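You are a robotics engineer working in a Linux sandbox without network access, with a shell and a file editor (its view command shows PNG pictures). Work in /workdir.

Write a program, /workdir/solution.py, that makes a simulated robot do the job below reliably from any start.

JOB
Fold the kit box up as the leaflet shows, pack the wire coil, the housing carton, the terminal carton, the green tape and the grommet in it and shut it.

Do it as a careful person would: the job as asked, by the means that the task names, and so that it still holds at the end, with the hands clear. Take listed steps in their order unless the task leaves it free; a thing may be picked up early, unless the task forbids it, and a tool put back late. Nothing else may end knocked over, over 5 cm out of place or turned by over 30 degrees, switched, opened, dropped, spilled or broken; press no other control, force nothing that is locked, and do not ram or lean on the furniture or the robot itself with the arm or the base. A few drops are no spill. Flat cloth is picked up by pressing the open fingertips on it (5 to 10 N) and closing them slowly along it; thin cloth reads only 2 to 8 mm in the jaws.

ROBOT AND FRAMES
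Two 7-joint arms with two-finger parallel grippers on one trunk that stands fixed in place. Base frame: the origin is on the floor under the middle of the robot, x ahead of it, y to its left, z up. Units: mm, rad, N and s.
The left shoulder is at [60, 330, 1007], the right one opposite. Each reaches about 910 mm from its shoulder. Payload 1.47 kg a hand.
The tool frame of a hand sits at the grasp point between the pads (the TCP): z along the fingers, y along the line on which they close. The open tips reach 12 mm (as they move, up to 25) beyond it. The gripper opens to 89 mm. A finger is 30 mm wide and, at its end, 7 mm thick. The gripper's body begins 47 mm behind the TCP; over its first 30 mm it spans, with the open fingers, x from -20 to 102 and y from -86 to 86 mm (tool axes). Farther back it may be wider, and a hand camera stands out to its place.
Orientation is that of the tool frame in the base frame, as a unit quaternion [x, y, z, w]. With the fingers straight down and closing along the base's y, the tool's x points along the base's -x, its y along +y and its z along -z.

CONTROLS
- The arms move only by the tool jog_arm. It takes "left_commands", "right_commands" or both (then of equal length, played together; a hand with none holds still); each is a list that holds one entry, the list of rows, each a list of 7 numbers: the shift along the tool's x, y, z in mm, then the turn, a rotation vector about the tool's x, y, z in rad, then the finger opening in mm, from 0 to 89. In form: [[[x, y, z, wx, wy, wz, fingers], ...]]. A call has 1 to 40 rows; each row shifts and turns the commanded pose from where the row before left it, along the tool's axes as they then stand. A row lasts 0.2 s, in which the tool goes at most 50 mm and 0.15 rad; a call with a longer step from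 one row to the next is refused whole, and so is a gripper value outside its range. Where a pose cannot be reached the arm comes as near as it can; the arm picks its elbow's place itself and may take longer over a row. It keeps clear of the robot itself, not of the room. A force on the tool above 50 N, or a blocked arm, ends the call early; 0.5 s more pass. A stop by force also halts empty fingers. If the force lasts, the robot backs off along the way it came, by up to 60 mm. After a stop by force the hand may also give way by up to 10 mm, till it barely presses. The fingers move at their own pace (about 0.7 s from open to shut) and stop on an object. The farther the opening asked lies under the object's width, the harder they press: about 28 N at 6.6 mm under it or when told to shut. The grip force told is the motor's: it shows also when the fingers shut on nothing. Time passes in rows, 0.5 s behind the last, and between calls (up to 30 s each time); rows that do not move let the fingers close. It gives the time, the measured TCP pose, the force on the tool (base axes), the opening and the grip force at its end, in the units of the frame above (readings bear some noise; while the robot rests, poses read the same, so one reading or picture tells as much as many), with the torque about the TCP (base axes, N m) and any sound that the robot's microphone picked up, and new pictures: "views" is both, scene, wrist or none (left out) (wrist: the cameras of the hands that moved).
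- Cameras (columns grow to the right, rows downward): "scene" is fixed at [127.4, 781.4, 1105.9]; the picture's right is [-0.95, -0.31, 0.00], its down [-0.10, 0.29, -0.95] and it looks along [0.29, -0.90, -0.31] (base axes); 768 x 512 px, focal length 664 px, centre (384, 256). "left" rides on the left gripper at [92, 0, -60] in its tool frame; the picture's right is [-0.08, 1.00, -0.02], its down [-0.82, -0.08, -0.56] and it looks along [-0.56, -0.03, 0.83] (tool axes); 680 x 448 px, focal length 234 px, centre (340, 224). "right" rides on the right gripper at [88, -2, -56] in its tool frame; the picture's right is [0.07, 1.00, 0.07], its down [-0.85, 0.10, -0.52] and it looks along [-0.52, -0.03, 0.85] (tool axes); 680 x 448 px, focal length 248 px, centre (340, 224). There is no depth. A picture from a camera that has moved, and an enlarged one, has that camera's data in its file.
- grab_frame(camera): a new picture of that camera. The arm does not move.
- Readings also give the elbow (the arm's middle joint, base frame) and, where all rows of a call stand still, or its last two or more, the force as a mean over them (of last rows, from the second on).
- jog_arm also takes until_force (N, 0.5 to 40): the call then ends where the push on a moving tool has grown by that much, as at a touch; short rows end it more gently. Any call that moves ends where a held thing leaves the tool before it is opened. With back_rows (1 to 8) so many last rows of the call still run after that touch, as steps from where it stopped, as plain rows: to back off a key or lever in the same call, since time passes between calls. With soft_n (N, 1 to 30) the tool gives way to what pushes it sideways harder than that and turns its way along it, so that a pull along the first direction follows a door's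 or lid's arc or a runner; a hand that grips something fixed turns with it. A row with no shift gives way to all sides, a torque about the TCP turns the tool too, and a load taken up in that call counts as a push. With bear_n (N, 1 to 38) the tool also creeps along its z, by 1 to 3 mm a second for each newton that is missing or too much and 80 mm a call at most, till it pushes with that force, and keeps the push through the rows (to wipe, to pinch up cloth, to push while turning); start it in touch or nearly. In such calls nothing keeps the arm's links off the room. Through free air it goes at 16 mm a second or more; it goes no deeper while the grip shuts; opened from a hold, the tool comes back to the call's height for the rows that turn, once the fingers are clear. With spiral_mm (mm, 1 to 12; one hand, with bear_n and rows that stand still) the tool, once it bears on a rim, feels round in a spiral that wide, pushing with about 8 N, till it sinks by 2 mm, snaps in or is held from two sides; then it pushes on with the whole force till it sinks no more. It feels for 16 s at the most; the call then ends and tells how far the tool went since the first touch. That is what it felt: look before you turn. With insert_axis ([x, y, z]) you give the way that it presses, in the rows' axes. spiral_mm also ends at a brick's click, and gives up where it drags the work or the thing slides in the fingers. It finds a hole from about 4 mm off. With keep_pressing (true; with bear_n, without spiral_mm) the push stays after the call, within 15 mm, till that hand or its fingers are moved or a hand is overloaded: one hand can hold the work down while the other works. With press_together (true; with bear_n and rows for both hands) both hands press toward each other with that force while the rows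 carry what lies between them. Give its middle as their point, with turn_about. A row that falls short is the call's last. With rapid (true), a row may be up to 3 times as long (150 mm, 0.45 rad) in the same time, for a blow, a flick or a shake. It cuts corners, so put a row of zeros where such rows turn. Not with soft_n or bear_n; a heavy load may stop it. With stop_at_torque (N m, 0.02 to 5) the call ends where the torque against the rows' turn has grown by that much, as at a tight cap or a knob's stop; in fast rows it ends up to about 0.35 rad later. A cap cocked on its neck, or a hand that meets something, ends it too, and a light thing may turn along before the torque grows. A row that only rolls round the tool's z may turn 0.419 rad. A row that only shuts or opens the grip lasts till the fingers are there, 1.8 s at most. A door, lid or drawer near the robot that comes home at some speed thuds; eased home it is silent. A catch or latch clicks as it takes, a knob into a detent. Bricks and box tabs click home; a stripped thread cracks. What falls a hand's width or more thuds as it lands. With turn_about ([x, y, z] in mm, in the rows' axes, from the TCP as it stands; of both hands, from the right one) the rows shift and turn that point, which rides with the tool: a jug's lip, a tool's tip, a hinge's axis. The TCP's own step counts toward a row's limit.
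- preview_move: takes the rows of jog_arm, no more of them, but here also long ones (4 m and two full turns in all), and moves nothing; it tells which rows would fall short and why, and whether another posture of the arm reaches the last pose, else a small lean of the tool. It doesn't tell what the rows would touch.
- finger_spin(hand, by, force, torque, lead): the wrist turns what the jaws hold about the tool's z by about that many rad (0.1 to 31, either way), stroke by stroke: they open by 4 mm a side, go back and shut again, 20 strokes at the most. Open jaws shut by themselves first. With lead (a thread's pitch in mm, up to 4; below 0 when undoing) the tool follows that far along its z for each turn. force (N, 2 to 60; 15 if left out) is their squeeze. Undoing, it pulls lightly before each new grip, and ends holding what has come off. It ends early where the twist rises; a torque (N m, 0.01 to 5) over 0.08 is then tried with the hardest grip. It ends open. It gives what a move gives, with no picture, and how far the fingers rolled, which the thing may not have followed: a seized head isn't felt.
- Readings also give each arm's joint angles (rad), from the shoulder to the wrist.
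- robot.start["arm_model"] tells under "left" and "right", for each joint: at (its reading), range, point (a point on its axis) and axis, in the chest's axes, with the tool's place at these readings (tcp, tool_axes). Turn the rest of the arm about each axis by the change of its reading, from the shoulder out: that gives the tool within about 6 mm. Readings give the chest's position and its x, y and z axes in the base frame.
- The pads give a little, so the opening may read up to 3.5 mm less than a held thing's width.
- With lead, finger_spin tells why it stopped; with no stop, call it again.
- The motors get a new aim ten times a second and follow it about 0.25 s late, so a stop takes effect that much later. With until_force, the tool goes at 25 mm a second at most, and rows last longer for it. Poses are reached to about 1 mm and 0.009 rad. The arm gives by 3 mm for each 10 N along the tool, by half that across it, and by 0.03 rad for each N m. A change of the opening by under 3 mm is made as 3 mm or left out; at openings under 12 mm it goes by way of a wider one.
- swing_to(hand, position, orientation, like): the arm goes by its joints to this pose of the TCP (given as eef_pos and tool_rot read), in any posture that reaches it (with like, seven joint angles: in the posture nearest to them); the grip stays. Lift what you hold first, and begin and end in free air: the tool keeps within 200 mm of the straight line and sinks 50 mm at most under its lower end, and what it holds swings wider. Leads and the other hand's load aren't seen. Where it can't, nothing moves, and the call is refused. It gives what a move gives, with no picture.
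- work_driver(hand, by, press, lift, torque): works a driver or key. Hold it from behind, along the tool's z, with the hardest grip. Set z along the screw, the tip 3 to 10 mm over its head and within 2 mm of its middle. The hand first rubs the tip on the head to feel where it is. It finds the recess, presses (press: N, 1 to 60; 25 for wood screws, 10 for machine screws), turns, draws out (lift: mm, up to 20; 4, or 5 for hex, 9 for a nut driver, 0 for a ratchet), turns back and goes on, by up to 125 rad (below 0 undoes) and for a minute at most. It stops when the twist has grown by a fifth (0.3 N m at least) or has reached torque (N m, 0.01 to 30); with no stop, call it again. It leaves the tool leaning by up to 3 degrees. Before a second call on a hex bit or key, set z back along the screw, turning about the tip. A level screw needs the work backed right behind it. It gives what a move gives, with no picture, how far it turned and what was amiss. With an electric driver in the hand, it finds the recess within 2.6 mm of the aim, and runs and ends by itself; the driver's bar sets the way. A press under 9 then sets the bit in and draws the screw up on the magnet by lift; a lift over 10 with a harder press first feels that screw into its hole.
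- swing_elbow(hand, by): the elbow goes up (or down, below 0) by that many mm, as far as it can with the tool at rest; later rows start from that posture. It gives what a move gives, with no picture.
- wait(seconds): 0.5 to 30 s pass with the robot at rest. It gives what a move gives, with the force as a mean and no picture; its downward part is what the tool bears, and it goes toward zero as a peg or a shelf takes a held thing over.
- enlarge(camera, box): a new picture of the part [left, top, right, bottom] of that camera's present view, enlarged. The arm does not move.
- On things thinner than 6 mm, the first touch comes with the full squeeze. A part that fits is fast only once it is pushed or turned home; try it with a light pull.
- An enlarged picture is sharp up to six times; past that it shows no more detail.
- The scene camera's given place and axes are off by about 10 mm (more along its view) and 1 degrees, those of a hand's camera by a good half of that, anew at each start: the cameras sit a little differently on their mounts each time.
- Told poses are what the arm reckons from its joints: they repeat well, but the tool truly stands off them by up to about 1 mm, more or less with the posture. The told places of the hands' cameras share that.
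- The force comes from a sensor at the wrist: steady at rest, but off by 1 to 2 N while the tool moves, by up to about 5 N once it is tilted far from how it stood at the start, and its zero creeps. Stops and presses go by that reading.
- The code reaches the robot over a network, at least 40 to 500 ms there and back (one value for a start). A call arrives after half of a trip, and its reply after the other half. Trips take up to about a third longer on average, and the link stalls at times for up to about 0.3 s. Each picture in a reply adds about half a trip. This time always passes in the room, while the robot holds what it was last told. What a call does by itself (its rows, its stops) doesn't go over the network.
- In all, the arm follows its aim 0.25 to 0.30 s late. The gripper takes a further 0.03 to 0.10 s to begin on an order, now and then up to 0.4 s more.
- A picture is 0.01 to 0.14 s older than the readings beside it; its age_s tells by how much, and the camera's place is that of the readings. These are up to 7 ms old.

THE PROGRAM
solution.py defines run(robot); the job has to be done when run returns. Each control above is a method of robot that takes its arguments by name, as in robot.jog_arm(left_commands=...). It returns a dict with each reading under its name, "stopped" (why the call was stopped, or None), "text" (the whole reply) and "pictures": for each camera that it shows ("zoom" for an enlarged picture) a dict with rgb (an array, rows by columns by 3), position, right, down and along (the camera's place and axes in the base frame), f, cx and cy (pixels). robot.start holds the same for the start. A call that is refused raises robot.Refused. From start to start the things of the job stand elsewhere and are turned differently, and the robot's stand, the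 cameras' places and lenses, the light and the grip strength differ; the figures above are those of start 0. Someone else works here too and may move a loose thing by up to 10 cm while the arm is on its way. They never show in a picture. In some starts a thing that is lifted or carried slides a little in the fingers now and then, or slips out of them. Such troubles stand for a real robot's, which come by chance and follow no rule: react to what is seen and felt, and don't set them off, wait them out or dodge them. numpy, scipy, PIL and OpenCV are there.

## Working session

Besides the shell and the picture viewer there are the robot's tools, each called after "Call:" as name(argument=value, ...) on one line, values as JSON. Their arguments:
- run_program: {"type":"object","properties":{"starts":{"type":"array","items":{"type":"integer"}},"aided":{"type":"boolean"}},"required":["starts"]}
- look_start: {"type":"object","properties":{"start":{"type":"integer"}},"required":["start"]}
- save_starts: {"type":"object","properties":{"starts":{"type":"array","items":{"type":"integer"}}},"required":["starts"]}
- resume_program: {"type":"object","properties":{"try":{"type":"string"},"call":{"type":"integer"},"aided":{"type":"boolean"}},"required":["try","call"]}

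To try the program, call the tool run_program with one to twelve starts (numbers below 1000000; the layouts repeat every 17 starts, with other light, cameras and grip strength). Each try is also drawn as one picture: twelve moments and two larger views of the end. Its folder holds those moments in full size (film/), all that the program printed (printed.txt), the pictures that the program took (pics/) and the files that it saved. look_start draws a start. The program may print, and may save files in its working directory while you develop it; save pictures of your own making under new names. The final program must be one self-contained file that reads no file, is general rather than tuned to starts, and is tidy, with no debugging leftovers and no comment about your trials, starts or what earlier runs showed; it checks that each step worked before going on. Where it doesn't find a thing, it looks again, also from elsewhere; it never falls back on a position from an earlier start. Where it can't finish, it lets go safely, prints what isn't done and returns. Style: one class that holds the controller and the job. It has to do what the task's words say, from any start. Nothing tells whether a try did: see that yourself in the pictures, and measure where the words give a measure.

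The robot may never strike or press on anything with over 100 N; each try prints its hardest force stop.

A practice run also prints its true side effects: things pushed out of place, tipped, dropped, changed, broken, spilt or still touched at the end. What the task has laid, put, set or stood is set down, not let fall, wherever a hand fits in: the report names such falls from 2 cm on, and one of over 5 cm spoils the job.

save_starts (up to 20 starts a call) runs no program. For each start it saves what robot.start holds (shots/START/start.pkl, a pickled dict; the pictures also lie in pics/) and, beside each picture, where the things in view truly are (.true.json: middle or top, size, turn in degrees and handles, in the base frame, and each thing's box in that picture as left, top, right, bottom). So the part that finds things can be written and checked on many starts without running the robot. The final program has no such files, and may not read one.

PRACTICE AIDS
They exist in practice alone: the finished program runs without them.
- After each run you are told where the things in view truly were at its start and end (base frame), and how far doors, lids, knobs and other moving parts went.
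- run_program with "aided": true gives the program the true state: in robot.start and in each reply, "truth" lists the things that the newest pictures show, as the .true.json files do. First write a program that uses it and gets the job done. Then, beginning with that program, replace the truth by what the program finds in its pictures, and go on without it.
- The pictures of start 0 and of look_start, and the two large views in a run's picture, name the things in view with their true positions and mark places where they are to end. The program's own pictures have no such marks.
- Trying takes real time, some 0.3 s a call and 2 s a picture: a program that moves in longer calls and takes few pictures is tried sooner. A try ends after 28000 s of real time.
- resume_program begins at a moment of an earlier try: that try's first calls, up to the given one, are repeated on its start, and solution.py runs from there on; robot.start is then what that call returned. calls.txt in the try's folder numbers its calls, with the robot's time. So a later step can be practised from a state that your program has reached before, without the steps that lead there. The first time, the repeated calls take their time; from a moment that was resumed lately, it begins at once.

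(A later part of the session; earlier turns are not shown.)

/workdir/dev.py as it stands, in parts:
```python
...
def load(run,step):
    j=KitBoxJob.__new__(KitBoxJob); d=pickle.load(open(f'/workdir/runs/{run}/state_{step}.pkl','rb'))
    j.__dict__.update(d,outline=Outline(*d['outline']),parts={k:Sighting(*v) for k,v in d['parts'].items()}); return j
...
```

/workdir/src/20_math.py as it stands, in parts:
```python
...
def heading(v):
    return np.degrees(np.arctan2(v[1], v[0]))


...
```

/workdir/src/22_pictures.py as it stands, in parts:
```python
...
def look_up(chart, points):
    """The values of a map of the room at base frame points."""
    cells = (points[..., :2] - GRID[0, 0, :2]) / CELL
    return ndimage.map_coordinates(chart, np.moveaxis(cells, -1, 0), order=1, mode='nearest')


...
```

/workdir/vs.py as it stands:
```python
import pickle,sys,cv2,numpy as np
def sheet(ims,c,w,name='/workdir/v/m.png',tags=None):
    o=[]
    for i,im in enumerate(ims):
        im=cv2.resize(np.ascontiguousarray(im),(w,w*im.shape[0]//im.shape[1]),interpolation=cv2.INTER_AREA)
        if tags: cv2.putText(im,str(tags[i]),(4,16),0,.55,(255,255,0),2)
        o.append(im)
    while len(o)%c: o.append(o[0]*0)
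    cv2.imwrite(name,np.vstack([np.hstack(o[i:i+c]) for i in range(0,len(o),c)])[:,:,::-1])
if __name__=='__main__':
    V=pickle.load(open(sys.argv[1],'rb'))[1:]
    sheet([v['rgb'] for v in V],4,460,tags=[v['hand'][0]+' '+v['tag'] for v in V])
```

Call:
run_program(starts=[56,96,46,38,75,1000,1001,64], aided=true)

```text
start 56: the program ran to its end; ended at 682 s after 305 calls; force stops 0; side effects: none; picture: runs/078_start56/film.png
truly, at the start (base frame, mm): kit box middle [552.0, -131.0, 741.0], turned 1.0 degrees; wire coil middle [787.0, -381.0, 749.0]; kit box inside top [552.0, -130.0, 743.0], turned 1.0 degrees; housing carton middle [712.0, 313.0, 755.0], turned -57.0 degrees; terminal carton middle [438.0, -343.0, 753.0], turned 130.0 degrees; green tape middle [542.0, -540.0, 750.0], turned 53.0 degrees; grommet middle [448.0, 308.0, 752.0], turned 115.0 degrees; kit box inner wall middle [555.0, -311.0, 741.0], turned to 0.0 degrees (shut 90.0, open 0.0); kit box left lid wing middle [440.0, 109.0, 741.0], turned to 0.0 degrees (shut 90.0, open 0.0); kit box wall top middle [554.0, -282.0, 741.0], turned to -0.0 degrees (shut 90.0, open 0.0); kit box lid middle [548.0, 108.0, 741.0], turned to 0.0 degrees (shut 90.0, open 0.0); kit box front wall middle [554.0, -254.0, 741.0], turned to -0.0 degrees (shut 90.0, open 0.0); kit box left back ear middle [433.0, -12.0, 741.0], turned to 0.0 degrees (shut 90.0, open 0.0); kit box left front ear middle [437.0, -256.0, 741.0], turned to -0.0 degrees (shut 90.0, open 0.0); kit box back wall middle [550.0, -9.0, 741.0], turned to -0.0 degrees (shut 90.0, open 0.0); kit box lid flap middle [546.0, 220.0, 741.0], turned to 0.0 degrees (shut 90.0, open 0.0)
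truly, at the end (base frame, mm): grommet middle [462.0, -60.0, 755.0], turned 54.0 degrees; kit box wall top middle [503.0, -216.0, 792.0], turned to 92.5 degrees (shut 90.0, open 0.0); kit box front wall middle [504.0, -219.0, 767.0], turned to 89.5 degrees (shut 90.0, open 0.0); kit box lid flap middle [502.0, -207.0, 772.0], turned to 87.4 degrees (shut 90.0, open 0.0); kit box inner wall middle [503.0, -212.0, 767.0], turned to 86.7 degrees (shut 90.0, open 0.0); kit box lid middle [492.0, -116.0, 792.0], turned to 92.3 degrees (shut 90.0, open 0.0); kit box left lid wing middle [405.0, -129.0, 772.0], turned to 88.2 degrees (shut 90.0, open 0.0); kit box left side middle [402.0, -133.0, 767.0], turned to 90.3 degrees (shut 90.0, open 0.0); kit box right lid wing middle [580.0, -110.0, 772.0], turned to 87.9 degrees (shut 90.0, open 0.0); kit box right side middle [584.0, -113.0, 767.0], turned to 89.8 degrees (shut 90.0, open 0.0)
truly, parts that move: kit box inner wall turns from 90 (shut) to 0 (open) degrees: 0 at the start, 0 to 108.8 on the way, 86.7 at the end; kit box left lid wing turns from 90 (shut) to 0 (open) degrees: 0 at the start, 0 to 148.2 on the way, 88.2 at the end; kit box wall top turns from 90 (shut) to 0 (open) degrees: -0 at the start, -0 to 97.4 on the way, 92.5 at the end; kit box lid turns from 90 (shut) to 0 (open) degrees: 0 at the start, -1.7 to 92.3 on the way, 92.3 at the end; kit box front wall turns from 90 (shut) to 0 (open) degrees: -0 at the start, -0 to 90.4 on the way, 89.5 at the end; kit box left back ear turns from 90 (shut) to 0 (open) degrees: 0 at the start, -40.4 to 154.9 on the way, 89.5 at the end; kit box left front ear turns from 90 (shut) to 0 (open) degrees: -0 at the start, -40.5 to 153.6 on the way, 89.6 at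 the end; kit box back wall turns from 90 (shut) to 0 (open) degrees: -0 at the start, -0 to 87.6 on the way, 87.6 at the end
survey:32 lay_out:58 fold_sides:92 fold_front:131 fold_back:155 fold_lid:176 pack:278 shut:301 let_go:304 elbow -439@150

start 96: the program ran to its end; ended at 807 s after 305 calls; force stops 0; side effects: none; picture: runs/078_start96/film.png
truly, at the start (base frame, mm): kit box middle [457.0, -83.0, 739.0], turned -10.0 degrees; wire coil middle [693.0, -482.0, 745.0]; kit box inside top [458.0, -81.0, 740.0], turned -10.0 degrees; housing carton middle [404.0, -389.0, 751.0], turned -161.0 degrees; terminal carton middle [503.0, -369.0, 750.0], turned 25.0 degrees; green tape middle [423.0, 374.0, 747.0], turned -114.0 degrees; grommet middle [379.0, 298.0, 750.0], turned -173.0 degrees; kit box back wall middle [479.0, 37.0, 739.0], turned to -0.0 degrees (shut 90.0, open 0.0); kit box lid middle [500.0, 152.0, 739.0], turned to 0.0 degrees (shut 90.0, open 0.0); kit box inner wall middle [425.0, -260.0, 739.0], turned to 0.0 degrees (shut 90.0, open 0.0); kit box right front ear middle [551.0, -225.0, 739.0], turned to -0.0 degrees (shut 90.0, open 0.0); kit box right back ear middle [594.0, 16.0, 739.0], turned to 0.0 degrees (shut 90.0, open 0.0); kit box right lid wing middle [606.0, 136.0, 739.0], turned to 0.0 degrees (shut 90.0, open 0.0); kit box left back ear middle [364.0, 58.0, 739.0], turned to 0.0 degrees (shut 90.0, open 0.0); kit box left lid wing middle [396.0, 175.0, 739.0], turned to 0.0 degrees (shut 90.0, open 0.0); kit box wall top middle [430.0, -232.0, 739.0], turned to -0.0 degrees (shut 90.0, open 0.0)
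truly, at the end (base frame, mm): kit box middle [430.0, -66.0, 739.0], turned -1.0 degrees; kit box inside top [430.0, -64.0, 740.0], turned -1.0 degrees; housing carton middle [475.0, -19.0, 754.0], turned -91.0 degrees; green tape middle [392.0, -54.0, 750.0], turned 129.0 degrees; grommet middle [411.0, -2.0, 753.0], turned 96.0 degrees; spray bottle middle [399.0, -587.0, 872.0], turned -38.0 degrees; kit box wall top middle [429.0, -159.0, 790.0], turned to 90.5 degrees (shut 90.0, open 0.0); kit box front wall middle [429.0, -163.0, 765.0], turned to 89.4 degrees (shut 90.0, open 0.0); kit box inner wall middle [429.0, -156.0, 765.0], turned to 88.7 degrees (shut 90.0, open 0.0); kit box lid flap middle [429.0, -152.0, 762.0], turned to 88.0 degrees (shut 90.0, open 0.0); box leaflet middle [772.0, -196.0, 870.0], turned -91.0 degrees; kit box lid middle [431.0, -61.0, 787.0], turned to 92.1 degrees (shut 90.0, open 0.0); kit box right side middle [522.0, -67.0, 765.0], turned to 90.0 degrees (shut 90.0, open 0.0); kit box right lid wing middle [518.0, -65.0, 767.0], turned to 88.3 degrees (shut 90.0, open 0.0)
truly, parts that move: kit box back wall turns from 90 (shut) to 0 (open) degrees: -0 at the start, -0 to 89.8 on the way, 89.8 at the end; kit box lid turns from 90 (shut) to 0 (open) degrees: 0 at the start, -1.7 to 92.2 on the way, 92.1 at the end; kit box inner wall turns from 90 (shut) to 0 (open) degrees: 0 at the start, 0 to 109.3 on the way, 88.7 at the end; kit box right front ear turns from 90 (shut) to 0 (open) degrees: -0 at the start, -38.9 to 152 on the way, 89.6 at the end; kit box right back ear turns from 90 (shut) to 0 (open) degrees: 0 at the start, -38.9 to 153 on the way, 89.6 at the end; kit box right lid wing turns from 90 (shut) to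 0 (open) degrees: 0 at the start, 0 to 148.3 on the way, 88.3 at the end; kit box left back ear turns from 90 (shut) to 0 (open) degrees: 0 at the start, -34.6 to 154.6 on the way, 90.9 at the end; kit box left lid wing turns from 90 (shut) to 0 (open) degrees: 0 at the start, 0 to 147.2 on the way, 88 at the end
survey:32 lay_out:58 fold_sides:90 fold_front:129 fold_back:158 fold_lid:178 pack:278 shut:301 let_go:304 elbow -549@183

start 46: the program ran to its end; ended at 742 s after 326 calls; force stops 0; side effects: none; picture: runs/078_start46/film.png
truly, at the start (base frame, mm): kit box middle [536.0, -253.0, 737.0], turned 13.0 degrees; wire coil middle [345.0, -465.0, 745.0]; kit box inside top [535.0, -252.0, 739.0], turned 13.0 degrees; housing carton middle [602.0, 209.0, 750.0], turned -44.0 degrees; terminal carton middle [444.0, -530.0, 749.0], turned -37.0 degrees; green tape middle [588.0, -518.0, 745.0], turned 155.0 degrees; grommet middle [760.0, 51.0, 749.0], turned -28.0 degrees; kit box lid middle [483.0, -20.0, 737.0], turned to 0.0 degrees (shut 90.0, open 0.0); kit box left lid wing middle [377.0, -41.0, 737.0], turned to 0.0 degrees (shut 90.0, open 0.0); kit box lid flap middle [458.0, 89.0, 737.0], turned to 0.0 degrees (shut 90.0, open 0.0); kit box right lid wing middle [586.0, 7.0, 737.0], turned to 0.0 degrees (shut 90.0, open 0.0); kit box back wall middle [509.0, -134.0, 737.0], turned to -0.0 degrees (shut 90.0, open 0.0); kit box left back ear middle [395.0, -161.0, 737.0], turned to 0.0 degrees (shut 90.0, open 0.0); kit box right back ear middle [623.0, -109.0, 737.0], turned to 0.0 degrees (shut 90.0, open 0.0); kit box left front ear middle [449.0, -399.0, 737.0], turned to -0.0 degrees (shut 90.0, open 0.0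); kit box left side middle [422.0, -280.0, 737.0], turned to 0.0 degrees (shut 90.0, open 0.0)
truly, at the end (base frame, mm): kit box middle [470.0, -126.0, 737.0], turned -1.0 degrees; wire coil middle [507.0, -161.0, 748.0]; kit box inside top [470.0, -125.0, 739.0], turned -1.0 degrees; housing carton middle [516.0, -80.0, 753.0], turned -91.0 degrees; terminal carton middle [426.0, -173.0, 752.0], turned -1.0 degrees; green tape middle [433.0, -115.0, 748.0], turned -99.0 degrees; grommet middle [446.0, -64.0, 753.0], turned -28.0 degrees; kit box wall top middle [469.0, -220.0, 788.0], turned to 92.3 degrees (shut 90.0, open 0.0); kit box front wall middle [469.0, -223.0, 763.0], turned to 89.5 degrees (shut 90.0, open 0.0); kit box inner wall middle [469.0, -216.0, 763.0], turned to 86.9 degrees (shut 90.0, open 0.0); kit box lid flap middle [469.0, -212.0, 761.0], turned to 87.7 degrees (shut 90.0, open 0.0); kit box lid middle [471.0, -121.0, 785.0], turned to 92.4 degrees (shut 90.0, open 0.0); kit box right lid wing middle [558.0, -125.0, 765.0], turned to 88.3 degrees (shut 90.0, open 0.0); kit box right side middle [562.0, -128.0, 763.0], turned to 89.8 degrees (shut 90.0, open 0.0); spray bottle middle [808.0, 314.0, 871.0], turned -46.0 degrees; kit box left lid wing middle [383.0, -122.0, 765.0], turned to 88.0 degrees (shut 90.0, open 0.0)
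truly, parts that move: kit box lid turns from 90 (shut) to 0 (open) degrees: 0 at the start, -1.8 to 92.4 on the way, 92.4 at the end; kit box left lid wing turns from 90 (shut) to 0 (open) degrees: 0 at the start, -0.1 to 148 on the way, 88 at the end; kit box lid flap turns from 90 (shut) to 0 (open) degrees: 0 at the start, -29.2 to 132 on the way, 87.7 at the end; kit box right lid wing turns from 90 (shut) to 0 (open) degrees: 0 at the start, 0 to 148.3 on the way, 88.3 at the end; kit box back wall turns from 90 (shut) to 0 (open) degrees: -0 at the start, -0 to 89.7 on the way, 89.7 at the end; kit box left back ear turns from 90 (shut) to 0 (open) degrees: 0 at the start, -34.5 to 155.4 on the way, 89.6 at the end; kit box right back ear turns from 90 (shut) to 0 (open) degrees: 0 at the start, -37.3 to 155.4 on the way, 89.6 at the end; kit box left front ear turns from 90 (shut) to 0 (open) degrees: -0 at the start, -34.6 to 151.7 on the way, 89.6 at the end
survey:32 lay_out:69 fold_sides:102 fold_front:141 fold_back:165 fold_lid:185 pack:299 shut:322 let_go:325 elbow -415@160

start 38: the program ran to its end; ended at 775 s after 313 calls; force stops 0; side effects: none; picture: runs/078_start38/film.png
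truly, at the start (base frame, mm): kit box middle [556.0, -80.0, 750.0], turned 23.0 degrees; wire coil middle [608.0, -414.0, 757.0]; kit box inside top [555.0, -78.0, 751.0], turned 23.0 degrees; housing carton middle [492.0, -360.0, 764.0], turned -99.0 degrees; terminal carton middle [645.0, 347.0, 760.0], turned 113.0 degrees; green tape middle [809.0, -270.0, 758.0], turned 142.0 degrees; grommet middle [517.0, 314.0, 762.0], turned 78.0 degrees; kit box lid middle [464.0, 141.0, 750.0], turned to 0.0 degrees (shut 90.0, open 0.0); kit box lid flap middle [420.0, 245.0, 750.0], turned to 0.0 degrees (shut 90.0, open 0.0); kit box left lid wing middle [364.0, 103.0, 750.0], turned to 0.0 degrees (shut 90.0, open 0.0); kit box right lid wing middle [561.0, 185.0, 750.0], turned to 0.0 degrees (shut 90.0, open 0.0); kit box back wall middle [509.0, 33.0, 750.0], turned to -0.0 degrees (shut 90.0, open 0.0); kit box left back ear middle [401.0, -13.0, 750.0], turned to 0.0 degrees (shut 90.0, open 0.0); kit box right back ear middle [617.0, 78.0, 750.0], turned to 0.0 degrees (shut 90.0, open 0.0); kit box left front ear middle [495.0, -238.0, 750.0], turned to -0.0 degrees (shut 90.0, open 0.0); kit box left side middle [448.0, -125.0, 750.0], turned to 0.0 degrees (shut 90.0, open 0.0)
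truly, at the end (base frame, mm): kit box middle [526.0, -86.0, 750.0], turned 4.0 degrees; kit box inside top [526.0, -84.0, 751.0], turned 4.0 degrees; grommet middle [498.0, -22.0, 765.0], turned -34.0 degrees; kit box wall top middle [532.0, -179.0, 801.0], turned to 90.1 degrees (shut 90.0, open 0.0); kit box front wall middle [532.0, -183.0, 775.0], turned to 89.4 degrees (shut 90.0, open 0.0); kit box inner wall middle [532.0, -176.0, 775.0], turned to 89.1 degrees (shut 90.0, open 0.0); kit box lid flap middle [531.0, -172.0, 773.0], turned to 87.3 degrees (shut 90.0, open 0.0); kit box lid middle [525.0, -80.0, 797.0], turned to 92.8 degrees (shut 90.0, open 0.0); kit box left side middle [435.0, -92.0, 775.0], turned to 90.4 degrees (shut 90.0, open 0.0); kit box left lid wing middle [438.0, -89.0, 777.0], turned to 88.4 degrees (shut 90.0, open 0.0); spray bottle middle [850.0, 417.0, 883.0], turned -38.0 degrees; kit box right lid wing middle [613.0, -77.0, 777.0], turned to 88.0 degrees (shut 90.0, open 0.0); kit box right side middle [617.0, -80.0, 775.0], turned to 90.0 degrees (shut 90.0, open 0.0)
truly, parts that move: kit box lid turns from 90 (shut) to 0 (open) degrees: 0 at the start, -1.7 to 92.8 on the way, 92.8 at the end; kit box lid flap turns from 90 (shut) to 0 (open) degrees: 0 at the start, -30 to 132.1 on the way, 87.3 at the end; kit box left lid wing turns from 90 (shut) to 0 (open) degrees: 0 at the start, -0.1 to 148.4 on the way, 88.4 at the end; kit box right lid wing turns from 90 (shut) to 0 (open) degrees: 0 at the start, -0.1 to 147.5 on the way, 88 at the end; kit box back wall turns from 90 (shut) to 0 (open) degrees: -0 at the start, -0 to 89.3 on the way, 89.3 at the end; kit box left back ear turns from 90 (shut) to 0 (open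) degrees: 0 at the start, -39.1 to 155.6 on the way, 89.6 at the end; kit box right back ear turns from 90 (shut) to 0 (open) degrees: 0 at the start, -32.2 to 151.1 on the way, 89.6 at the end; kit box left front ear turns from 90 (shut) to 0 (open) degrees: -0 at the start, -39.1 to 152.3 on the way, 89.6 at the end
survey:33 lay_out:73 fold_sides:106 fold_front:145 fold_back:169 fold_lid:189 pack:286 shut:309 let_go:312 elbow -458@0

start 75: the program ran to its end; ended at 736 s after 297 calls; force stops 0; side effects: none; picture: runs/078_start75/film.png
truly, at the start (base frame, mm): kit box middle [580.0, -76.0, 734.0], turned 3.0 degrees; wire coil middle [751.0, -288.0, 741.0]; kit box inside top [580.0, -75.0, 736.0], turned 3.0 degrees; housing carton middle [676.0, 358.0, 748.0], turned -13.0 degrees; terminal carton middle [443.0, -284.0, 746.0], turned 124.0 degrees; green tape middle [461.0, -438.0, 743.0], turned -103.0 degrees; grommet middle [830.0, 240.0, 747.0], turned -85.0 degrees; kit box left front ear middle [470.0, -206.0, 734.0], turned to -0.0 degrees (shut 90.0, open 0.0); kit box wall top middle [589.0, -227.0, 734.0], turned to -0.0 degrees (shut 90.0, open 0.0); kit box inner wall middle [590.0, -256.0, 734.0], turned to 0.0 degrees (shut 90.0, open 0.0); kit box front wall middle [587.0, -198.0, 734.0], turned to -0.0 degrees (shut 90.0, open 0.0); kit box left side middle [463.0, -83.0, 734.0], turned to 0.0 degrees (shut 90.0, open 0.0); kit box right front ear middle [704.0, -192.0, 734.0], turned to -0.0 degrees (shut 90.0, open 0.0); kit box left back ear middle [456.0, 38.0, 734.0], turned to 0.0 degrees (shut 90.0, open 0.0); kit box left lid wing middle [459.0, 160.0, 734.0], turned to 0.0 degrees (shut 90.0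, open 0.0); kit box right side middle [697.0, -69.0, 734.0], turned to 0.0 degrees (shut 90.0, open 0.0)
truly, at the end (base frame, mm): kit box middle [532.0, -74.0, 734.0], turned -6.0 degrees; kit box inside top [532.0, -72.0, 736.0], turned -6.0 degrees; housing carton middle [579.0, -31.0, 751.0], turned -96.0 degrees; grommet middle [515.0, -9.0, 750.0], turned 179.0 degrees; kit box wall top middle [522.0, -167.0, 785.0], turned to 90.5 degrees (shut 90.0, open 0.0); kit box front wall middle [521.0, -170.0, 760.0], turned to 89.4 degrees (shut 90.0, open 0.0); kit box lid flap middle [523.0, -159.0, 764.0], turned to 87.2 degrees (shut 90.0, open 0.0); kit box inner wall middle [522.0, -163.0, 760.0], turned to 88.7 degrees (shut 90.0, open 0.0); kit box lid middle [532.0, -67.0, 785.0], turned to 92.5 degrees (shut 90.0, open 0.0); kit box left lid wing middle [445.0, -61.0, 765.0], turned to 88.1 degrees (shut 90.0, open 0.0); kit box left side middle [440.0, -64.0, 760.0], turned to 89.5 degrees (shut 90.0, open 0.0); kit box right lid wing middle [619.0, -80.0, 765.0], turned to 88.4 degrees (shut 90.0, open 0.0); kit box right side middle [623.0, -84.0, 760.0], turned to 89.6 degrees (shut 90.0, open 0.0)
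truly, parts that move: kit box left front ear turns from 90 (shut) to 0 (open) degrees: -0 at the start, -28.1 to 153.4 on the way, 89.6 at the end; kit box wall top turns from 90 (shut) to 0 (open) degrees: -0 at the start, -0 to 97.8 on the way, 90.5 at the end; kit box inner wall turns from 90 (shut) to 0 (open) degrees: 0 at the start, 0 to 109 on the way, 88.7 at the end; kit box front wall turns from 90 (shut) to 0 (open) degrees: -0 at the start, -0 to 90.5 on the way, 89.4 at the end; kit box left side turns from 90 (shut) to 0 (open) degrees: 0 at the start, 0 to 146.8 on the way, 89.5 at the end; kit box right front ear turns from 90 (shut) to 0 (open) degrees: -0 at the start, -34.2 to 151.6 on the way, 89.6 at the end; kit box left back ear turns from 90 (shut) to 0 (open) degrees: 0 at the start, -28 to 154.2 on the way, 89.4 at the end; kit box left lid wing turns from 90 (shut) to 0 (open) degrees: 0 at the start, 0 to 148.1 on the way, 88.1 at the end
survey:33 lay_out:59 fold_sides:91 fold_front:130 fold_back:154 fold_lid:174 pack:270 shut:293 let_go:296 elbow -443@0

start 1000: the program ran to its end; ended at 710 s after 285 calls; force stops 0; side effects: none; picture: runs/078_start1000/film.png
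truly, at the start (base frame, mm): kit box middle [519.0, -129.0, 737.0], turned 11.0 degrees; wire coil middle [743.0, -302.0, 744.0]; kit box inside top [518.0, -128.0, 739.0], turned 11.0 degrees; housing carton middle [486.0, 390.0, 751.0], turned -69.0 degrees; terminal carton middle [545.0, -482.0, 749.0], turned -146.0 degrees; green tape middle [391.0, -397.0, 746.0], turned 91.0 degrees; grommet middle [602.0, 238.0, 749.0], turned 69.0 degrees; kit box lid middle [472.0, 105.0, 737.0], turned to 0.0 degrees (shut 90.0, open 0.0); kit box right lid wing middle [576.0, 130.0, 737.0], turned to 0.0 degrees (shut 90.0, open 0.0); kit box back wall middle [495.0, -9.0, 737.0], turned to -0.0 degrees (shut 90.0, open 0.0); kit box lid flap middle [450.0, 216.0, 737.0], turned to 0.0 degrees (shut 90.0, open 0.0); kit box left lid wing middle [366.0, 88.0, 737.0], turned to 0.0 degrees (shut 90.0, open 0.0); kit box right back ear middle [610.0, 13.0, 737.0], turned to 0.0 degrees (shut 90.0, open 0.0); kit box left back ear middle [380.0, -33.0, 737.0], turned to 0.0 degrees (shut 90.0, open 0.0); kit box left front ear middle [428.0, -272.0, 737.0], turned to -0.0 degrees (shut 90.0, open 0.0); kit box left side middle [404.0, -152.0, 737.0], turned to 0.0 degrees (shut 90.0, open 0.0)
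truly, at the end (base frame, mm): kit box middle [494.0, -116.0, 737.0], turned 4.0 degrees; kit box inside top [494.0, -114.0, 739.0], turned 4.0 degrees; housing carton middle [534.0, -66.0, 754.0], turned -86.0 degrees; green tape middle [455.0, -109.0, 749.0], turned 175.0 degrees; grommet middle [468.0, -54.0, 752.0], turned -26.0 degrees; kit box wall top middle [500.0, -209.0, 788.0], turned to 91.3 degrees (shut 90.0, open 0.0); kit box front wall middle [500.0, -213.0, 763.0], turned to 89.4 degrees (shut 90.0, open 0.0); kit box inner wall middle [500.0, -206.0, 763.0], turned to 87.9 degrees (shut 90.0, open 0.0); kit box lid flap middle [500.0, -202.0, 760.0], turned to 87.6 degrees (shut 90.0, open 0.0); kit box lid middle [494.0, -111.0, 785.0], turned to 92.5 degrees (shut 90.0, open 0.0); kit box left lid wing middle [406.0, -119.0, 765.0], turned to 88.4 degrees (shut 90.0, open 0.0); kit box left side middle [403.0, -122.0, 763.0], turned to 90.5 degrees (shut 90.0, open 0.0); kit box right lid wing middle [581.0, -108.0, 765.0], turned to 88.1 degrees (shut 90.0, open 0.0); kit box right side middle [585.0, -110.0, 763.0], turned to 90.5 degrees (shut 90.0, open 0.0); spray bottle middle [870.0, 409.0, 870.0], turned 138.0 degrees
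truly, parts that move: kit box lid turns from 90 (shut) to 0 (open) degrees: 0 at the start, -1.6 to 92.5 on the way, 92.5 at the end; kit box right lid wing turns from 90 (shut) to 0 (open) degrees: 0 at the start, -0.2 to 148 on the way, 88.1 at the end; kit box back wall turns from 90 (shut) to 0 (open) degrees: -0 at the start, -0.1 to 89.6 on the way, 89.6 at the end; kit box lid flap turns from 90 (shut) to 0 (open) degrees: 0 at the start, -31.3 to 131.6 on the way, 87.6 at the end; kit box left lid wing turns from 90 (shut) to 0 (open) degrees: 0 at the start, 0 to 148.5 on the way, 88.4 at the end; kit box right back ear turns from 90 (shut) to 0 (open) degrees: 0 at the start, -39.2 to 153.3 on the way, 89.6 at the end; kit box left back ear turns from 90 (shut) to 0 (open) degrees: 0 at the start, -41.9 to 155.7 on the way, 89.6 at the end; kit box left front ear turns from 90 (shut) to 0 (open) degrees: -0 at the start, -42 to 154.1 on the way, 89.6 at the end
survey:32 lay_out:45 fold_sides:78 fold_front:117 fold_back:141 fold_lid:161 pack:258 shut:281 let_go:284 elbow -464@0

start 1001: the program ran to its end; ended at 779 s after 324 calls; force stops 0; side effects: none; picture: runs/078_start1001/film.png
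truly, at the start (base frame, mm): kit box middle [511.0, -156.0, 747.0], turned -6.0 degrees; wire coil middle [481.0, -417.0, 754.0]; kit box inside top [511.0, -154.0, 748.0], turned -6.0 degrees; housing carton middle [499.0, 319.0, 761.0], turned -54.0 degrees; terminal carton middle [474.0, -532.0, 759.0], turned 135.0 degrees; green tape middle [725.0, -414.0, 755.0], turned 110.0 degrees; grommet middle [379.0, 48.0, 759.0], turned -92.0 degrees; kit box inner wall middle [492.0, -334.0, 747.0], turned to 0.0 degrees (shut 90.0, open 0.0); kit box wall top middle [495.0, -306.0, 747.0], turned to -0.0 degrees (shut 90.0, open 0.0); kit box left lid wing middle [430.0, 97.0, 747.0], turned to 0.0 degrees (shut 90.0, open 0.0); kit box left back ear middle [408.0, -22.0, 747.0], turned to 0.0 degrees (shut 90.0, open 0.0); kit box front wall middle [498.0, -277.0, 747.0], turned to -0.0 degrees (shut 90.0, open 0.0); kit box left front ear middle [382.0, -265.0, 747.0], turned to -0.0 degrees (shut 90.0, open 0.0); kit box right front ear middle [615.0, -290.0, 747.0], turned to -0.0 degrees (shut 90.0, open 0.0); kit box lid middle [536.0, 82.0, 747.0], turned to 0.0 degrees (shut 90.0, open 0.0); kit box back wall middle [524.0, -34.0, 747.0], turned to -0.0 degrees (shut 90.0, open 0.0)
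truly, at the end (base frame, mm): kit box middle [477.0, -115.0, 747.0], turned 2.0 degrees; kit box inside top [477.0, -113.0, 748.0], turned 2.0 degrees; grommet middle [454.0, -51.0, 762.0], turned 172.0 degrees; kit box wall top middle [480.0, -208.0, 798.0], turned to 90.9 degrees (shut 90.0, open 0.0); kit box front wall middle [480.0, -212.0, 773.0], turned to 89.4 degrees (shut 90.0, open 0.0); kit box lid flap middle [479.0, -200.0, 778.0], turned to 87.3 degrees (shut 90.0, open 0.0); kit box lid middle [476.0, -108.0, 798.0], turned to 92.3 degrees (shut 90.0, open 0.0); kit box left lid wing middle [389.0, -114.0, 778.0], turned to 88.3 degrees (shut 90.0, open 0.0); kit box right lid wing middle [564.0, -109.0, 778.0], turned to 88.2 degrees (shut 90.0, open 0.0); kit box left side middle [385.0, -118.0, 773.0], turned to 89.9 degrees (shut 90.0, open 0.0); kit box right side middle [568.0, -112.0, 773.0], turned to 90.0 degrees (shut 90.0, open 0.0)
truly, parts that move: kit box inner wall turns from 90 (shut) to 0 (open) degrees: 0 at the start, 0 to 108.9 on the way, 88.3 at the end; kit box wall top turns from 90 (shut) to 0 (open) degrees: -0 at the start, -0 to 98.2 on the way, 90.9 at the end; kit box left lid wing turns from 90 (shut) to 0 (open) degrees: 0 at the start, 0 to 148.5 on the way, 88.3 at the end; kit box left back ear turns from 90 (shut) to 0 (open) degrees: 0 at the start, -31.8 to 154.4 on the way, 89.5 at the end; kit box front wall turns from 90 (shut) to 0 (open) degrees: -0 at the start, -0 to 90.5 on the way, 89.4 at the end; kit box left front ear turns from 90 (shut) to 0 (open) degrees: -0 at the start, -31.8 to 153.5 on the way, 89.6 at the end; kit box right front ear turns from 90 (shut) to 0 (open) degrees: -0 at the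 start, -41.6 to 152 on the way, 89.6 at the end; kit box lid turns from 90 (shut) to 0 (open) degrees: 0 at the start, -1.7 to 92.3 on the way, 92.3 at the end
survey:32 lay_out:68 fold_sides:100 fold_front:139 fold_back:163 fold_lid:183 pack:297 shut:320 let_go:323 elbow -454@269

start 64: the program ran to its end; ended at 441 s after 179 calls; force stops 0; side effects: kit box front is still touched; kit box inner is still touched; picture: runs/078_start64/film.png
truly, at the start (base frame, mm): kit box middle [620.0, 151.0, 746.0], turned 174.0 degrees; wire coil middle [725.0, -274.0, 753.0]; kit box inside top [619.0, 150.0, 747.0], turned 174.0 degrees; housing carton middle [430.0, 286.0, 759.0], turned -70.0 degrees; terminal carton middle [598.0, 488.0, 757.0], turned -14.0 degrees; green tape middle [662.0, -431.0, 753.0], turned 104.0 degrees; grommet middle [540.0, -267.0, 758.0], turned -113.0 degrees; kit box right lid wing middle [487.0, -79.0, 746.0], turned to 0.0 degrees (shut 90.0, open 0.0); kit box right side middle [503.0, 164.0, 746.0], turned to 0.0 degrees (shut 90.0, open 0.0); kit box right front ear middle [516.0, 285.0, 746.0], turned to -0.0 degrees (shut 90.0, open 0.0); kit box lid flap middle [582.0, -199.0, 746.0], turned to 0.0 degrees (shut 90.0, open 0.0); kit box lid middle [594.0, -87.0, 746.0], turned to 0.0 degrees (shut 90.0, open 0.0); kit box right back ear middle [490.0, 43.0, 746.0], turned to 0.0 degrees (shut 90.0, open 0.0); kit box front wall middle [633.0, 273.0, 746.0], turned to -0.0 degrees (shut 90.0, open 0.0); kit box back wall middle [607.0, 30.0, 746.0], turned to -0.0 degrees (shut 90.0, open 0.0); kit box wall top middle [636.0, 302.0, 746.0], turned to -0.0 degrees (shut 90.0, open 0.0)
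truly, at the end (base frame, mm): kit box middle [508.0, 110.0, 746.0], turned 179.0 degrees; wire coil middle [725.0, -274.0, 753.0]; kit box inside top [508.0, 109.0, 748.0], turned 179.0 degrees; housing carton middle [445.0, 415.0, 759.0], turned -70.0 degrees; terminal carton middle [598.0, 488.0, 757.0], turned -14.0 degrees; grommet middle [519.0, -335.0, 758.0], turned -114.0 degrees; kit box front wall middle [510.0, 207.0, 772.0], turned to 89.5 degrees (shut 90.0, open 0.0); kit box inner wall middle [510.0, 201.0, 772.0], turned to 87.3 degrees (shut 90.0, open 0.0); kit box wall top middle [510.0, 204.0, 797.0], turned to 93.2 degrees (shut 90.0, open 0.0); kit box lid flap middle [502.0, -206.0, 873.0], turned to -14.9 degrees (shut 90.0, open 0.0); kit box right side middle [417.0, 112.0, 772.0], turned to 89.7 degrees (shut 90.0, open 0.0); kit box left side middle [600.0, 109.0, 772.0], turned to 89.6 degrees (shut 90.0, open 0.0); kit box right back ear middle [443.0, 17.0, 771.0], turned to 87.0 degrees (shut 90.0, open 0.0); kit box left back ear middle [570.0, 14.0, 771.0], turned to 86.6 degrees (shut 90.0, open 0.0); kit box back wall middle [506.0, -8.0, 759.0], turned to 32.6 degrees (shut 90.0, open 0.0); kit box lid middle [504.0, -108.0, 820.0], turned to -1.3 degrees (shut 90.0, open 0.0)
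truly, parts that move: kit box right lid wing turns from 90 (shut) to 0 (open) degrees: 0 at the start, 0 to 147.9 on the way, 88 at the end; kit box right side turns from 90 (shut) to 0 (open) degrees: 0 at the start, 0 to 148.1 on the way, 89.7 at the end; kit box right front ear turns from 90 (shut) to 0 (open) degrees: -0 at the start, -34.1 to 152.9 on the way, 89.6 at the end; kit box lid flap turns from 90 (shut) to 0 (open) degrees: 0 at the start, -30.1 to 0 on the way, -14.9 at the end; kit box lid turns from 90 (shut) to 0 (open) degrees: 0 at the start, -1.6 to 11.4 on the way, -1.3 at the end; kit box right back ear turns from 90 (shut) to 0 (open) degrees: 0 at the start, -34 to 155.2 on the way, 87 at the end; kit box front wall turns from 90 (shut) to 0 (open) degrees: -0 at the start, -0 to 90.7 on the way, 89.5 at the end; kit box back wall turns from 90 (shut) to 0 (open) degrees: -0 at the start, -0 to 32.6 on the way, 32.6 at the end
FAILED 178 RuntimeError('a move was stopped: stopped in row 6 (right hand): the arm was blocked; the commanded pose is now the measured one') ['fold_lid', 'fold_flap', 'pinch_card', 'move']
survey:33 lay_out:72 fold_sides:104 fold_front:142 fold_back:166 elbow -533@178
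```

```bash
cd /workdir && sed -n '/== fold_front/,$p' runs/078_start64/log.txt | grep -v -E "fit_outline|File|\^\^" | cut -c1-190 | tail -52; ls -d runs/0[5-7]*_start{13,30,47,64,81,98} 2>/dev/null
```

```text
142 t300 == fold_front  
143 t301     release r (7.2 46.1 34.3) F(0.2 0.8 0.2) w52.9/0  
   ! short 143 the right arm fell short by 19 mm 
149 t314     pinch_front l (-0.9 -94.2 13.9) F(0.1 0.4 0.1) w9.5/28 in 87 
151 t321     fold_ear r (58.7 61.3 20.8) F(-0.2 -0.1 0.0) w0.0/22 lbe 155 
152 t324   wait  -0.12 0.26 -0.27 r (58.8 61.7 21.0) F(0.2 0.3 -0.2) w0.0/22  
153 t326     fold_ear r (59.4 126.0 81.4) F(0.8 0.1 0.3) w0.0/22 lbe 87 
154 t328   wait  0.48 0.11 0.00 r (59.4 125.9 81.2) F(0.4 0.1 0.2) w0.0/23  
156 t334     fold_ear r (-56.9 61.1 21.5) F(1.3 0.6 -0.3) w0.0/22 rbe 155 box 0.4 -0.3 0.0
157 t337   wait  1.05 0.29 -0.10 r (-56.9 61.5 21.5) F(0.9 0.6 0.0) w0.0/22  
158 t339     fold_ear r (-58.5 125.8 81.1) F(0.4 0.2 0.0) w0.0/22 rbe 87 
159 t341   wait  0.62 -0.09 -0.08 r (-57.8 125.2 81.1) F(0.8 -0.1 -0.3) w0.0/22  
161 t347     raise_back l (-0.4 -99.0 26.4) F(-0.1 0.1 -1.0) w9.5/28 lid -2 box 0.7 -6.3 0.1 T22
162 t349     pinch_card r (0.2 321.1 159.2) F(0.0 1.5 0.6) w2.8/25  box 0.9 -6.9 0.0 T21
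163 t352     raise_back r (0.2 319.7 120.9) F(0.2 0.7 0.5) w2.8/25 lid 11 box 0.9 -0.2 0.0 T2
164 t355     raise_back r (0.0 75.2 252.7) F(0.6 0.6 -1.0) w2.8/25  box 0.6 -1.1 0.1 T1
165 t364   wait  0.62 0.68 -0.57 r (0.0 74.8 253.4) F(0.6 0.7 -0.7) w3.1/25 lid 9 flap -2 
166 t368     raise_back r (-0.7 358.9 186.2) F(0.1 1.1 0.4) w59.1/0 flap -0 box 0.4 -0.1 -0.1
166 t368 == fold_back  
167 t368     fold_wing r (-0.5 382.4 229.0) F(-0.4 0.9 0.7) w59.1/0  
168 t371     pinch_card r (-115.9 268.1 113.4) F(0.1 1.3 -0.1) w2.8/25  
169 t376     fold_wing r (-60.4 262.3 125.0) F(-1.9 1.9 3.4) w3.1/25 lid 4 flap -29 rw 148 box 1.7 -2.0 0.7 T1
170 t386   wait  -1.13 2.16 2.72 r (-61.0 261.8 125.1) F(-1.1 1.9 2.7) w3.1/25  box 1.6 -2.0 0.6
171 t391     fold_wing r (-77.9 276.7 223.8) F(0.2 0.7 -0.4) w24.1/0 flap -15 rw 88 box 0.8 -0.3 0.2
172 t392     fold_wing r (-0.6 394.0 216.4) F(0.5 0.3 0.4) w24.1/0  
173 t396     pinch_card r (116.8 268.0 113.5) F(0.0 1.4 0.6) w2.8/25  
   elbow 174 right [210.2, -475.9, 1219.2] [-1.   0.8  1.6  2.5  1.1 -0.5 -0.2] [551.1, -165.1, 885.7]
174 t401     fold_wing r (63.1 263.6 124.3) F(1.5 3.3 1.9) w3.1/25 lw 149 lid 2 flap -28 box 0.0 -1.9 -0.2
   elbow 175 right [210.1, -475.8, 1218.2] [-1.   0.8  1.6  2.5  1.1 -0.5 -0.2] [551.1, -165.0, 885.9]
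175 t412   wait  1.41 3.83 2.02 r (63.1 263.5 124.6) F(1.6 3.8 1.9) w3.1/25  
176 t416     fold_wing r (79.1 276.6 223.6) F(0.3 0.4 -0.4) w24.1/0 lw 89 flap -15 box 0.5 -0.3 0.1
   elbow 177 right [233.1, -487.9, 1190.1] [-1.   0.9  1.6  1.6  2.4 -1.4 -1. ] [499.6, -309.8, 985.3]
177 t418     fold_flap r (2.2 413.4 216.8) F(0.5 0.4 -0.2) w24.1/0  
   elbow 178 right [242.0, -532.9, 1126.1] [-1.   1.2  1.8  1.7  2.4 -1.3 -1.5] [498.8, -288.0, 963.9]
   ! 178 stopped in row 6 (right hand): the arm was blocked; the commanded pose is now the measured one None
178 t420     pinch_card r (0.0 389.9 205.7) F(0.1 0.7 0.0) w79.5/0  
Traceback (most recent call last):
RuntimeError: a move was stopped: stopped in row 6 (right hand): the arm was blocked; the commanded pose is now the measured one

 []
178 t420 fail l (-0.6 -93.8 14.7) F(0.2 0.1 0.0) w9.5/28  
[ 0.2  0.3  0.1  2.3 -0.1  0.6  0.3]
178 t420 fail r (0.0 389.9 205.7) F(0.1 0.7 0.0) w79.5/0  
[-1.   1.2  1.8  1.7  2.4 -1.3 -1.5]
   elbow 179 right [242.0, -532.9, 1126.1] [-1.   1.2  1.8  1.7  2.4 -1.3 -1.5] [498.9, -288.0, 963.9]
179 t440   wait  0.41 0.09 -0.22 l (-0.6 -93.8 14.7) F(0.4 0.3 -0.1) w9.5/28  
runs/052_start30
runs/053_start30
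runs/055_start30
runs/063_start47
runs/065_start64
runs/070_start13
runs/071_start81
runs/071_start98
runs/078_start64
```

View /workdir/runs/078_start64/film.png

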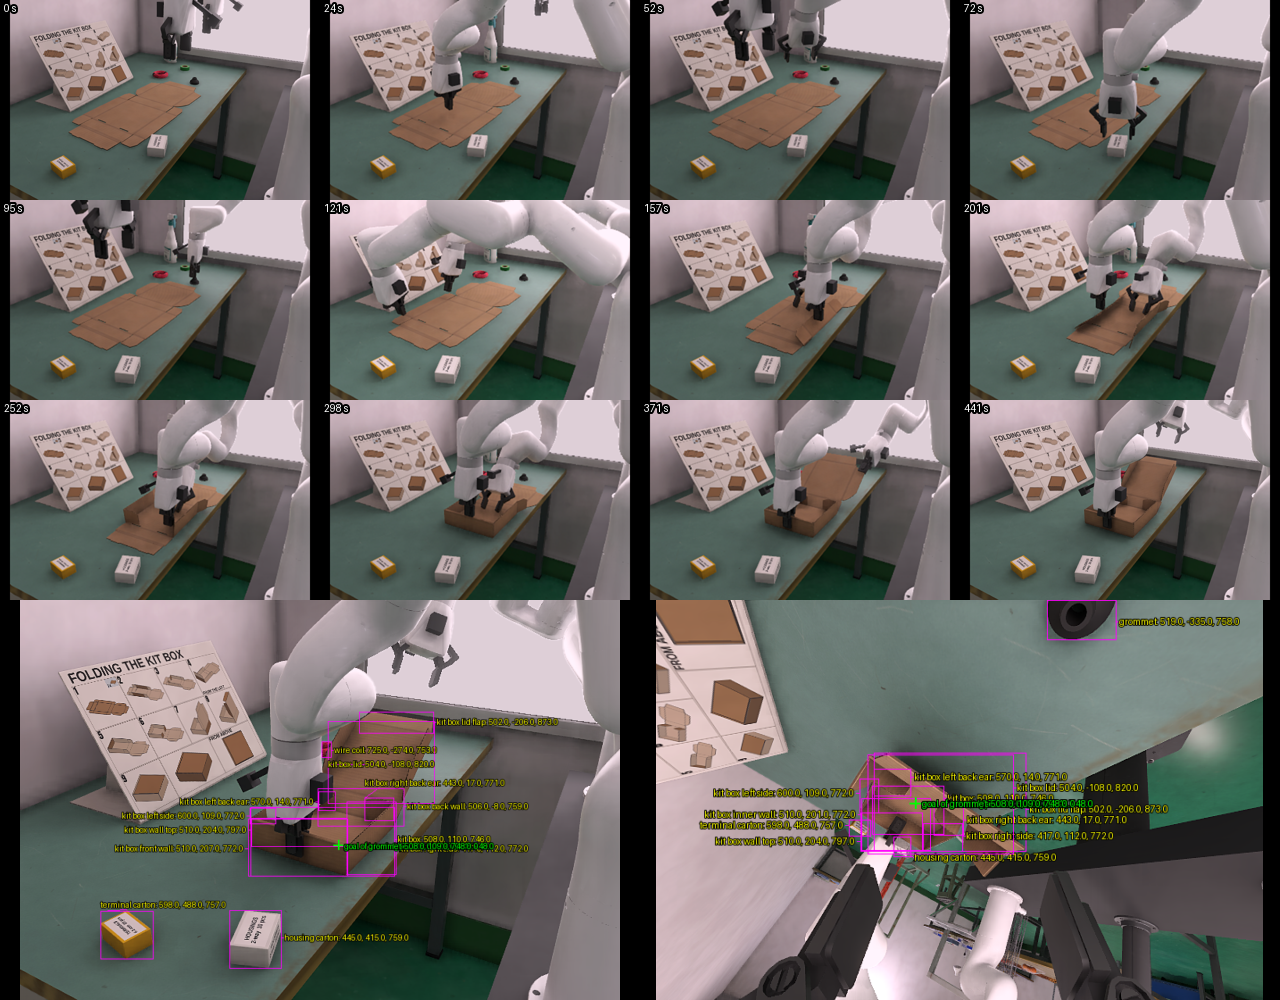

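```bash
cd /workdir && cat > t33.py <<'E'
from dev import *
for f in sorted(glob.glob('runs/0[67]*_start*/state_fold_back.pkl')):
    run=f.split('/')[1]
    if run[:3] not in('063','065','071','078'): continue
    o=[]
    for st in('fold_front','fold_back','fold_lid'):
        try: d=pickle.load(open(f'runs/{run}/state_{st}.pkl','rb'))
        except Exception: continue
        o.append(np.array(d['now'][d['rear']+'_joint angles']).round(1))
    if d['rear']=='right' or run[:3]=='078': print(run,d['rear'][0],d['origin'][:2].round(),round(heading(d['frame'][:,1])),*o)
j=load('078_start64','fold_back')
print(j.arm['right']['range']); print(j.arm['right']['point']); print(j.arm['right']['axis']); print(j.arm['right']['at'])
for x in (400,450,500,550): print(x,[int(look_up(j.room,np.array([[x,y,0.]]))[0]) for y in (-500,-550,-600,-650)])
E
python3 t33.py; grep -h elbow runs/071_start{81,98}/log.txt | head -20
```

```text
063_start47 r [511. 117.] -93 [ 0.1  0.6  0.6  2.   1.1  0.3 -2.1] [-0.1  0.1 -0.2  2.2  1.   1.3 -0.7] [ 0.  -0.2 -0.2  2.  -0.   1.4 -0.1]
065_start64 r [509. 111.] -96 [-0.   0.7  0.7  2.1  1.1  0.2 -2. ] [-0.1 -0.  -0.1  2.4  1.   1.3 -0.7] [-0.  -0.2 -0.1  2.  -0.   1.4 -0.1]
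071_start81 r [505. 137.] -87 [ 0.   0.7  0.7  2.   0.8  0.3 -1.9] [-0.4  0.2  0.2  2.1  0.9  1.3 -0.7] [-0.1 -0.2  0.   2.   0.   1.4 -0.1]
071_start98 r [513. 115.] -98 [-0.   0.7  0.8  2.1  1.1  0.1 -2. ] [-0.1 -0.1 -0.1  2.4  1.   1.2 -0.7] [-0.  -0.2 -0.1  2.  -0.   1.4 -0.1]
078_start1000 l [ 493. -116.] 94 [ 0.4  0.6  0.3  2.1  1.4  0.4 -2.2] [ 0.2  0.  -0.5  2.3  1.   1.3 -0.7] [ 0.3 -0.2 -0.4  2.  -0.1  1.3 -0.1]
078_start1001 l [ 476. -114.] 92 [ 0.3  0.5  0.4  2.1  1.3  0.4 -2.2] [ 0.1  0.  -0.4  2.3  1.   1.3 -0.7] [ 0.1 -0.2 -0.2  2.  -0.   1.4 -0.1]
078_start38 l [525. -85.] 93 [ 0.2  0.6  0.4  2.   1.2  0.4 -2.1] [-0.1  0.1 -0.3  2.2  1.   1.4 -0.7] [-0.  -0.2 -0.1  1.9 -0.   1.4 -0.1]
078_start46 l [ 470. -127.] 89 [-0.1  0.7  0.8  2.1  0.8  0.1 -1.9] [-0.4  0.1  0.2  2.2  0.9  1.3 -0.8] [-0.3 -0.2  0.1  2.   0.   1.4 -0.2]
078_start56 l [ 493. -122.] 96 [ 0.6  0.5  0.   2.1  1.6  0.5 -2.2] [ 0.8 -0.2 -1.   2.4  0.9  1.1 -0.7] [-0.  -0.2 -0.1  2.  -0.   1.4 -0.1]
078_start64 r [508. 110.] -91 [-0.1  0.7  0.7  2.1  0.9  0.2 -1.9] [-0.4  0.1  0.1  2.2  0.9  1.3 -0.7]
078_start75 l [530. -73.] 84 [ 0.   0.7  0.5  2.   0.9  0.5 -2.1] [-0.4  0.4  0.1  1.8  0.8  1.5 -0.7] [-0.1 -0.2 -0.   2.  -0.   1.3 -0.1]
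078_start96 l [430. -66.] 89 [ 0.4  0.4  0.2  2.3  1.5  0.5 -2.4] [ 0.1  0.  -0.5  2.3  0.9  1.5 -0.9] [-0.1 -0.2 -0.   2.  -0.   1.4 -0.1]
[[-3.05  3.05]
 [-2.02  2.06]
 [-3.05  3.05]
 [-0.05  3.16]
 [-3.05  3.05]
 [-1.66  3.11]
 [-3.05  3.05]]
[[  60.  -330.  1007. ]
 [  60.  -330.  1007. ]
 [  31.5 -391.3 1292.1]
 [  76.5 -366.2 1302. ]
 [ 376.2 -185.1 1275.5]
 [ 376.2 -185.1 1275.5]
 [ 439.9 -143.8 1178.4]]
[[ 0.    0.    1.  ]
 [-0.91  0.42  0.  ]
 [-0.1  -0.21  0.97]
 [-0.5   0.85  0.13]
 [ 0.8   0.52 -0.29]
 [-0.54  0.84  0.  ]
 [-0.    0.   -1.  ]]
[ 1.14 -0.23 -0.61  2.06 -0.14  1.28 -2.57]
400 [110, 60, 10, -20]
450 [110, 60, 10, -45]
500 [110, 60, 10, -45]
550 [110, 60, 10, -45]
```

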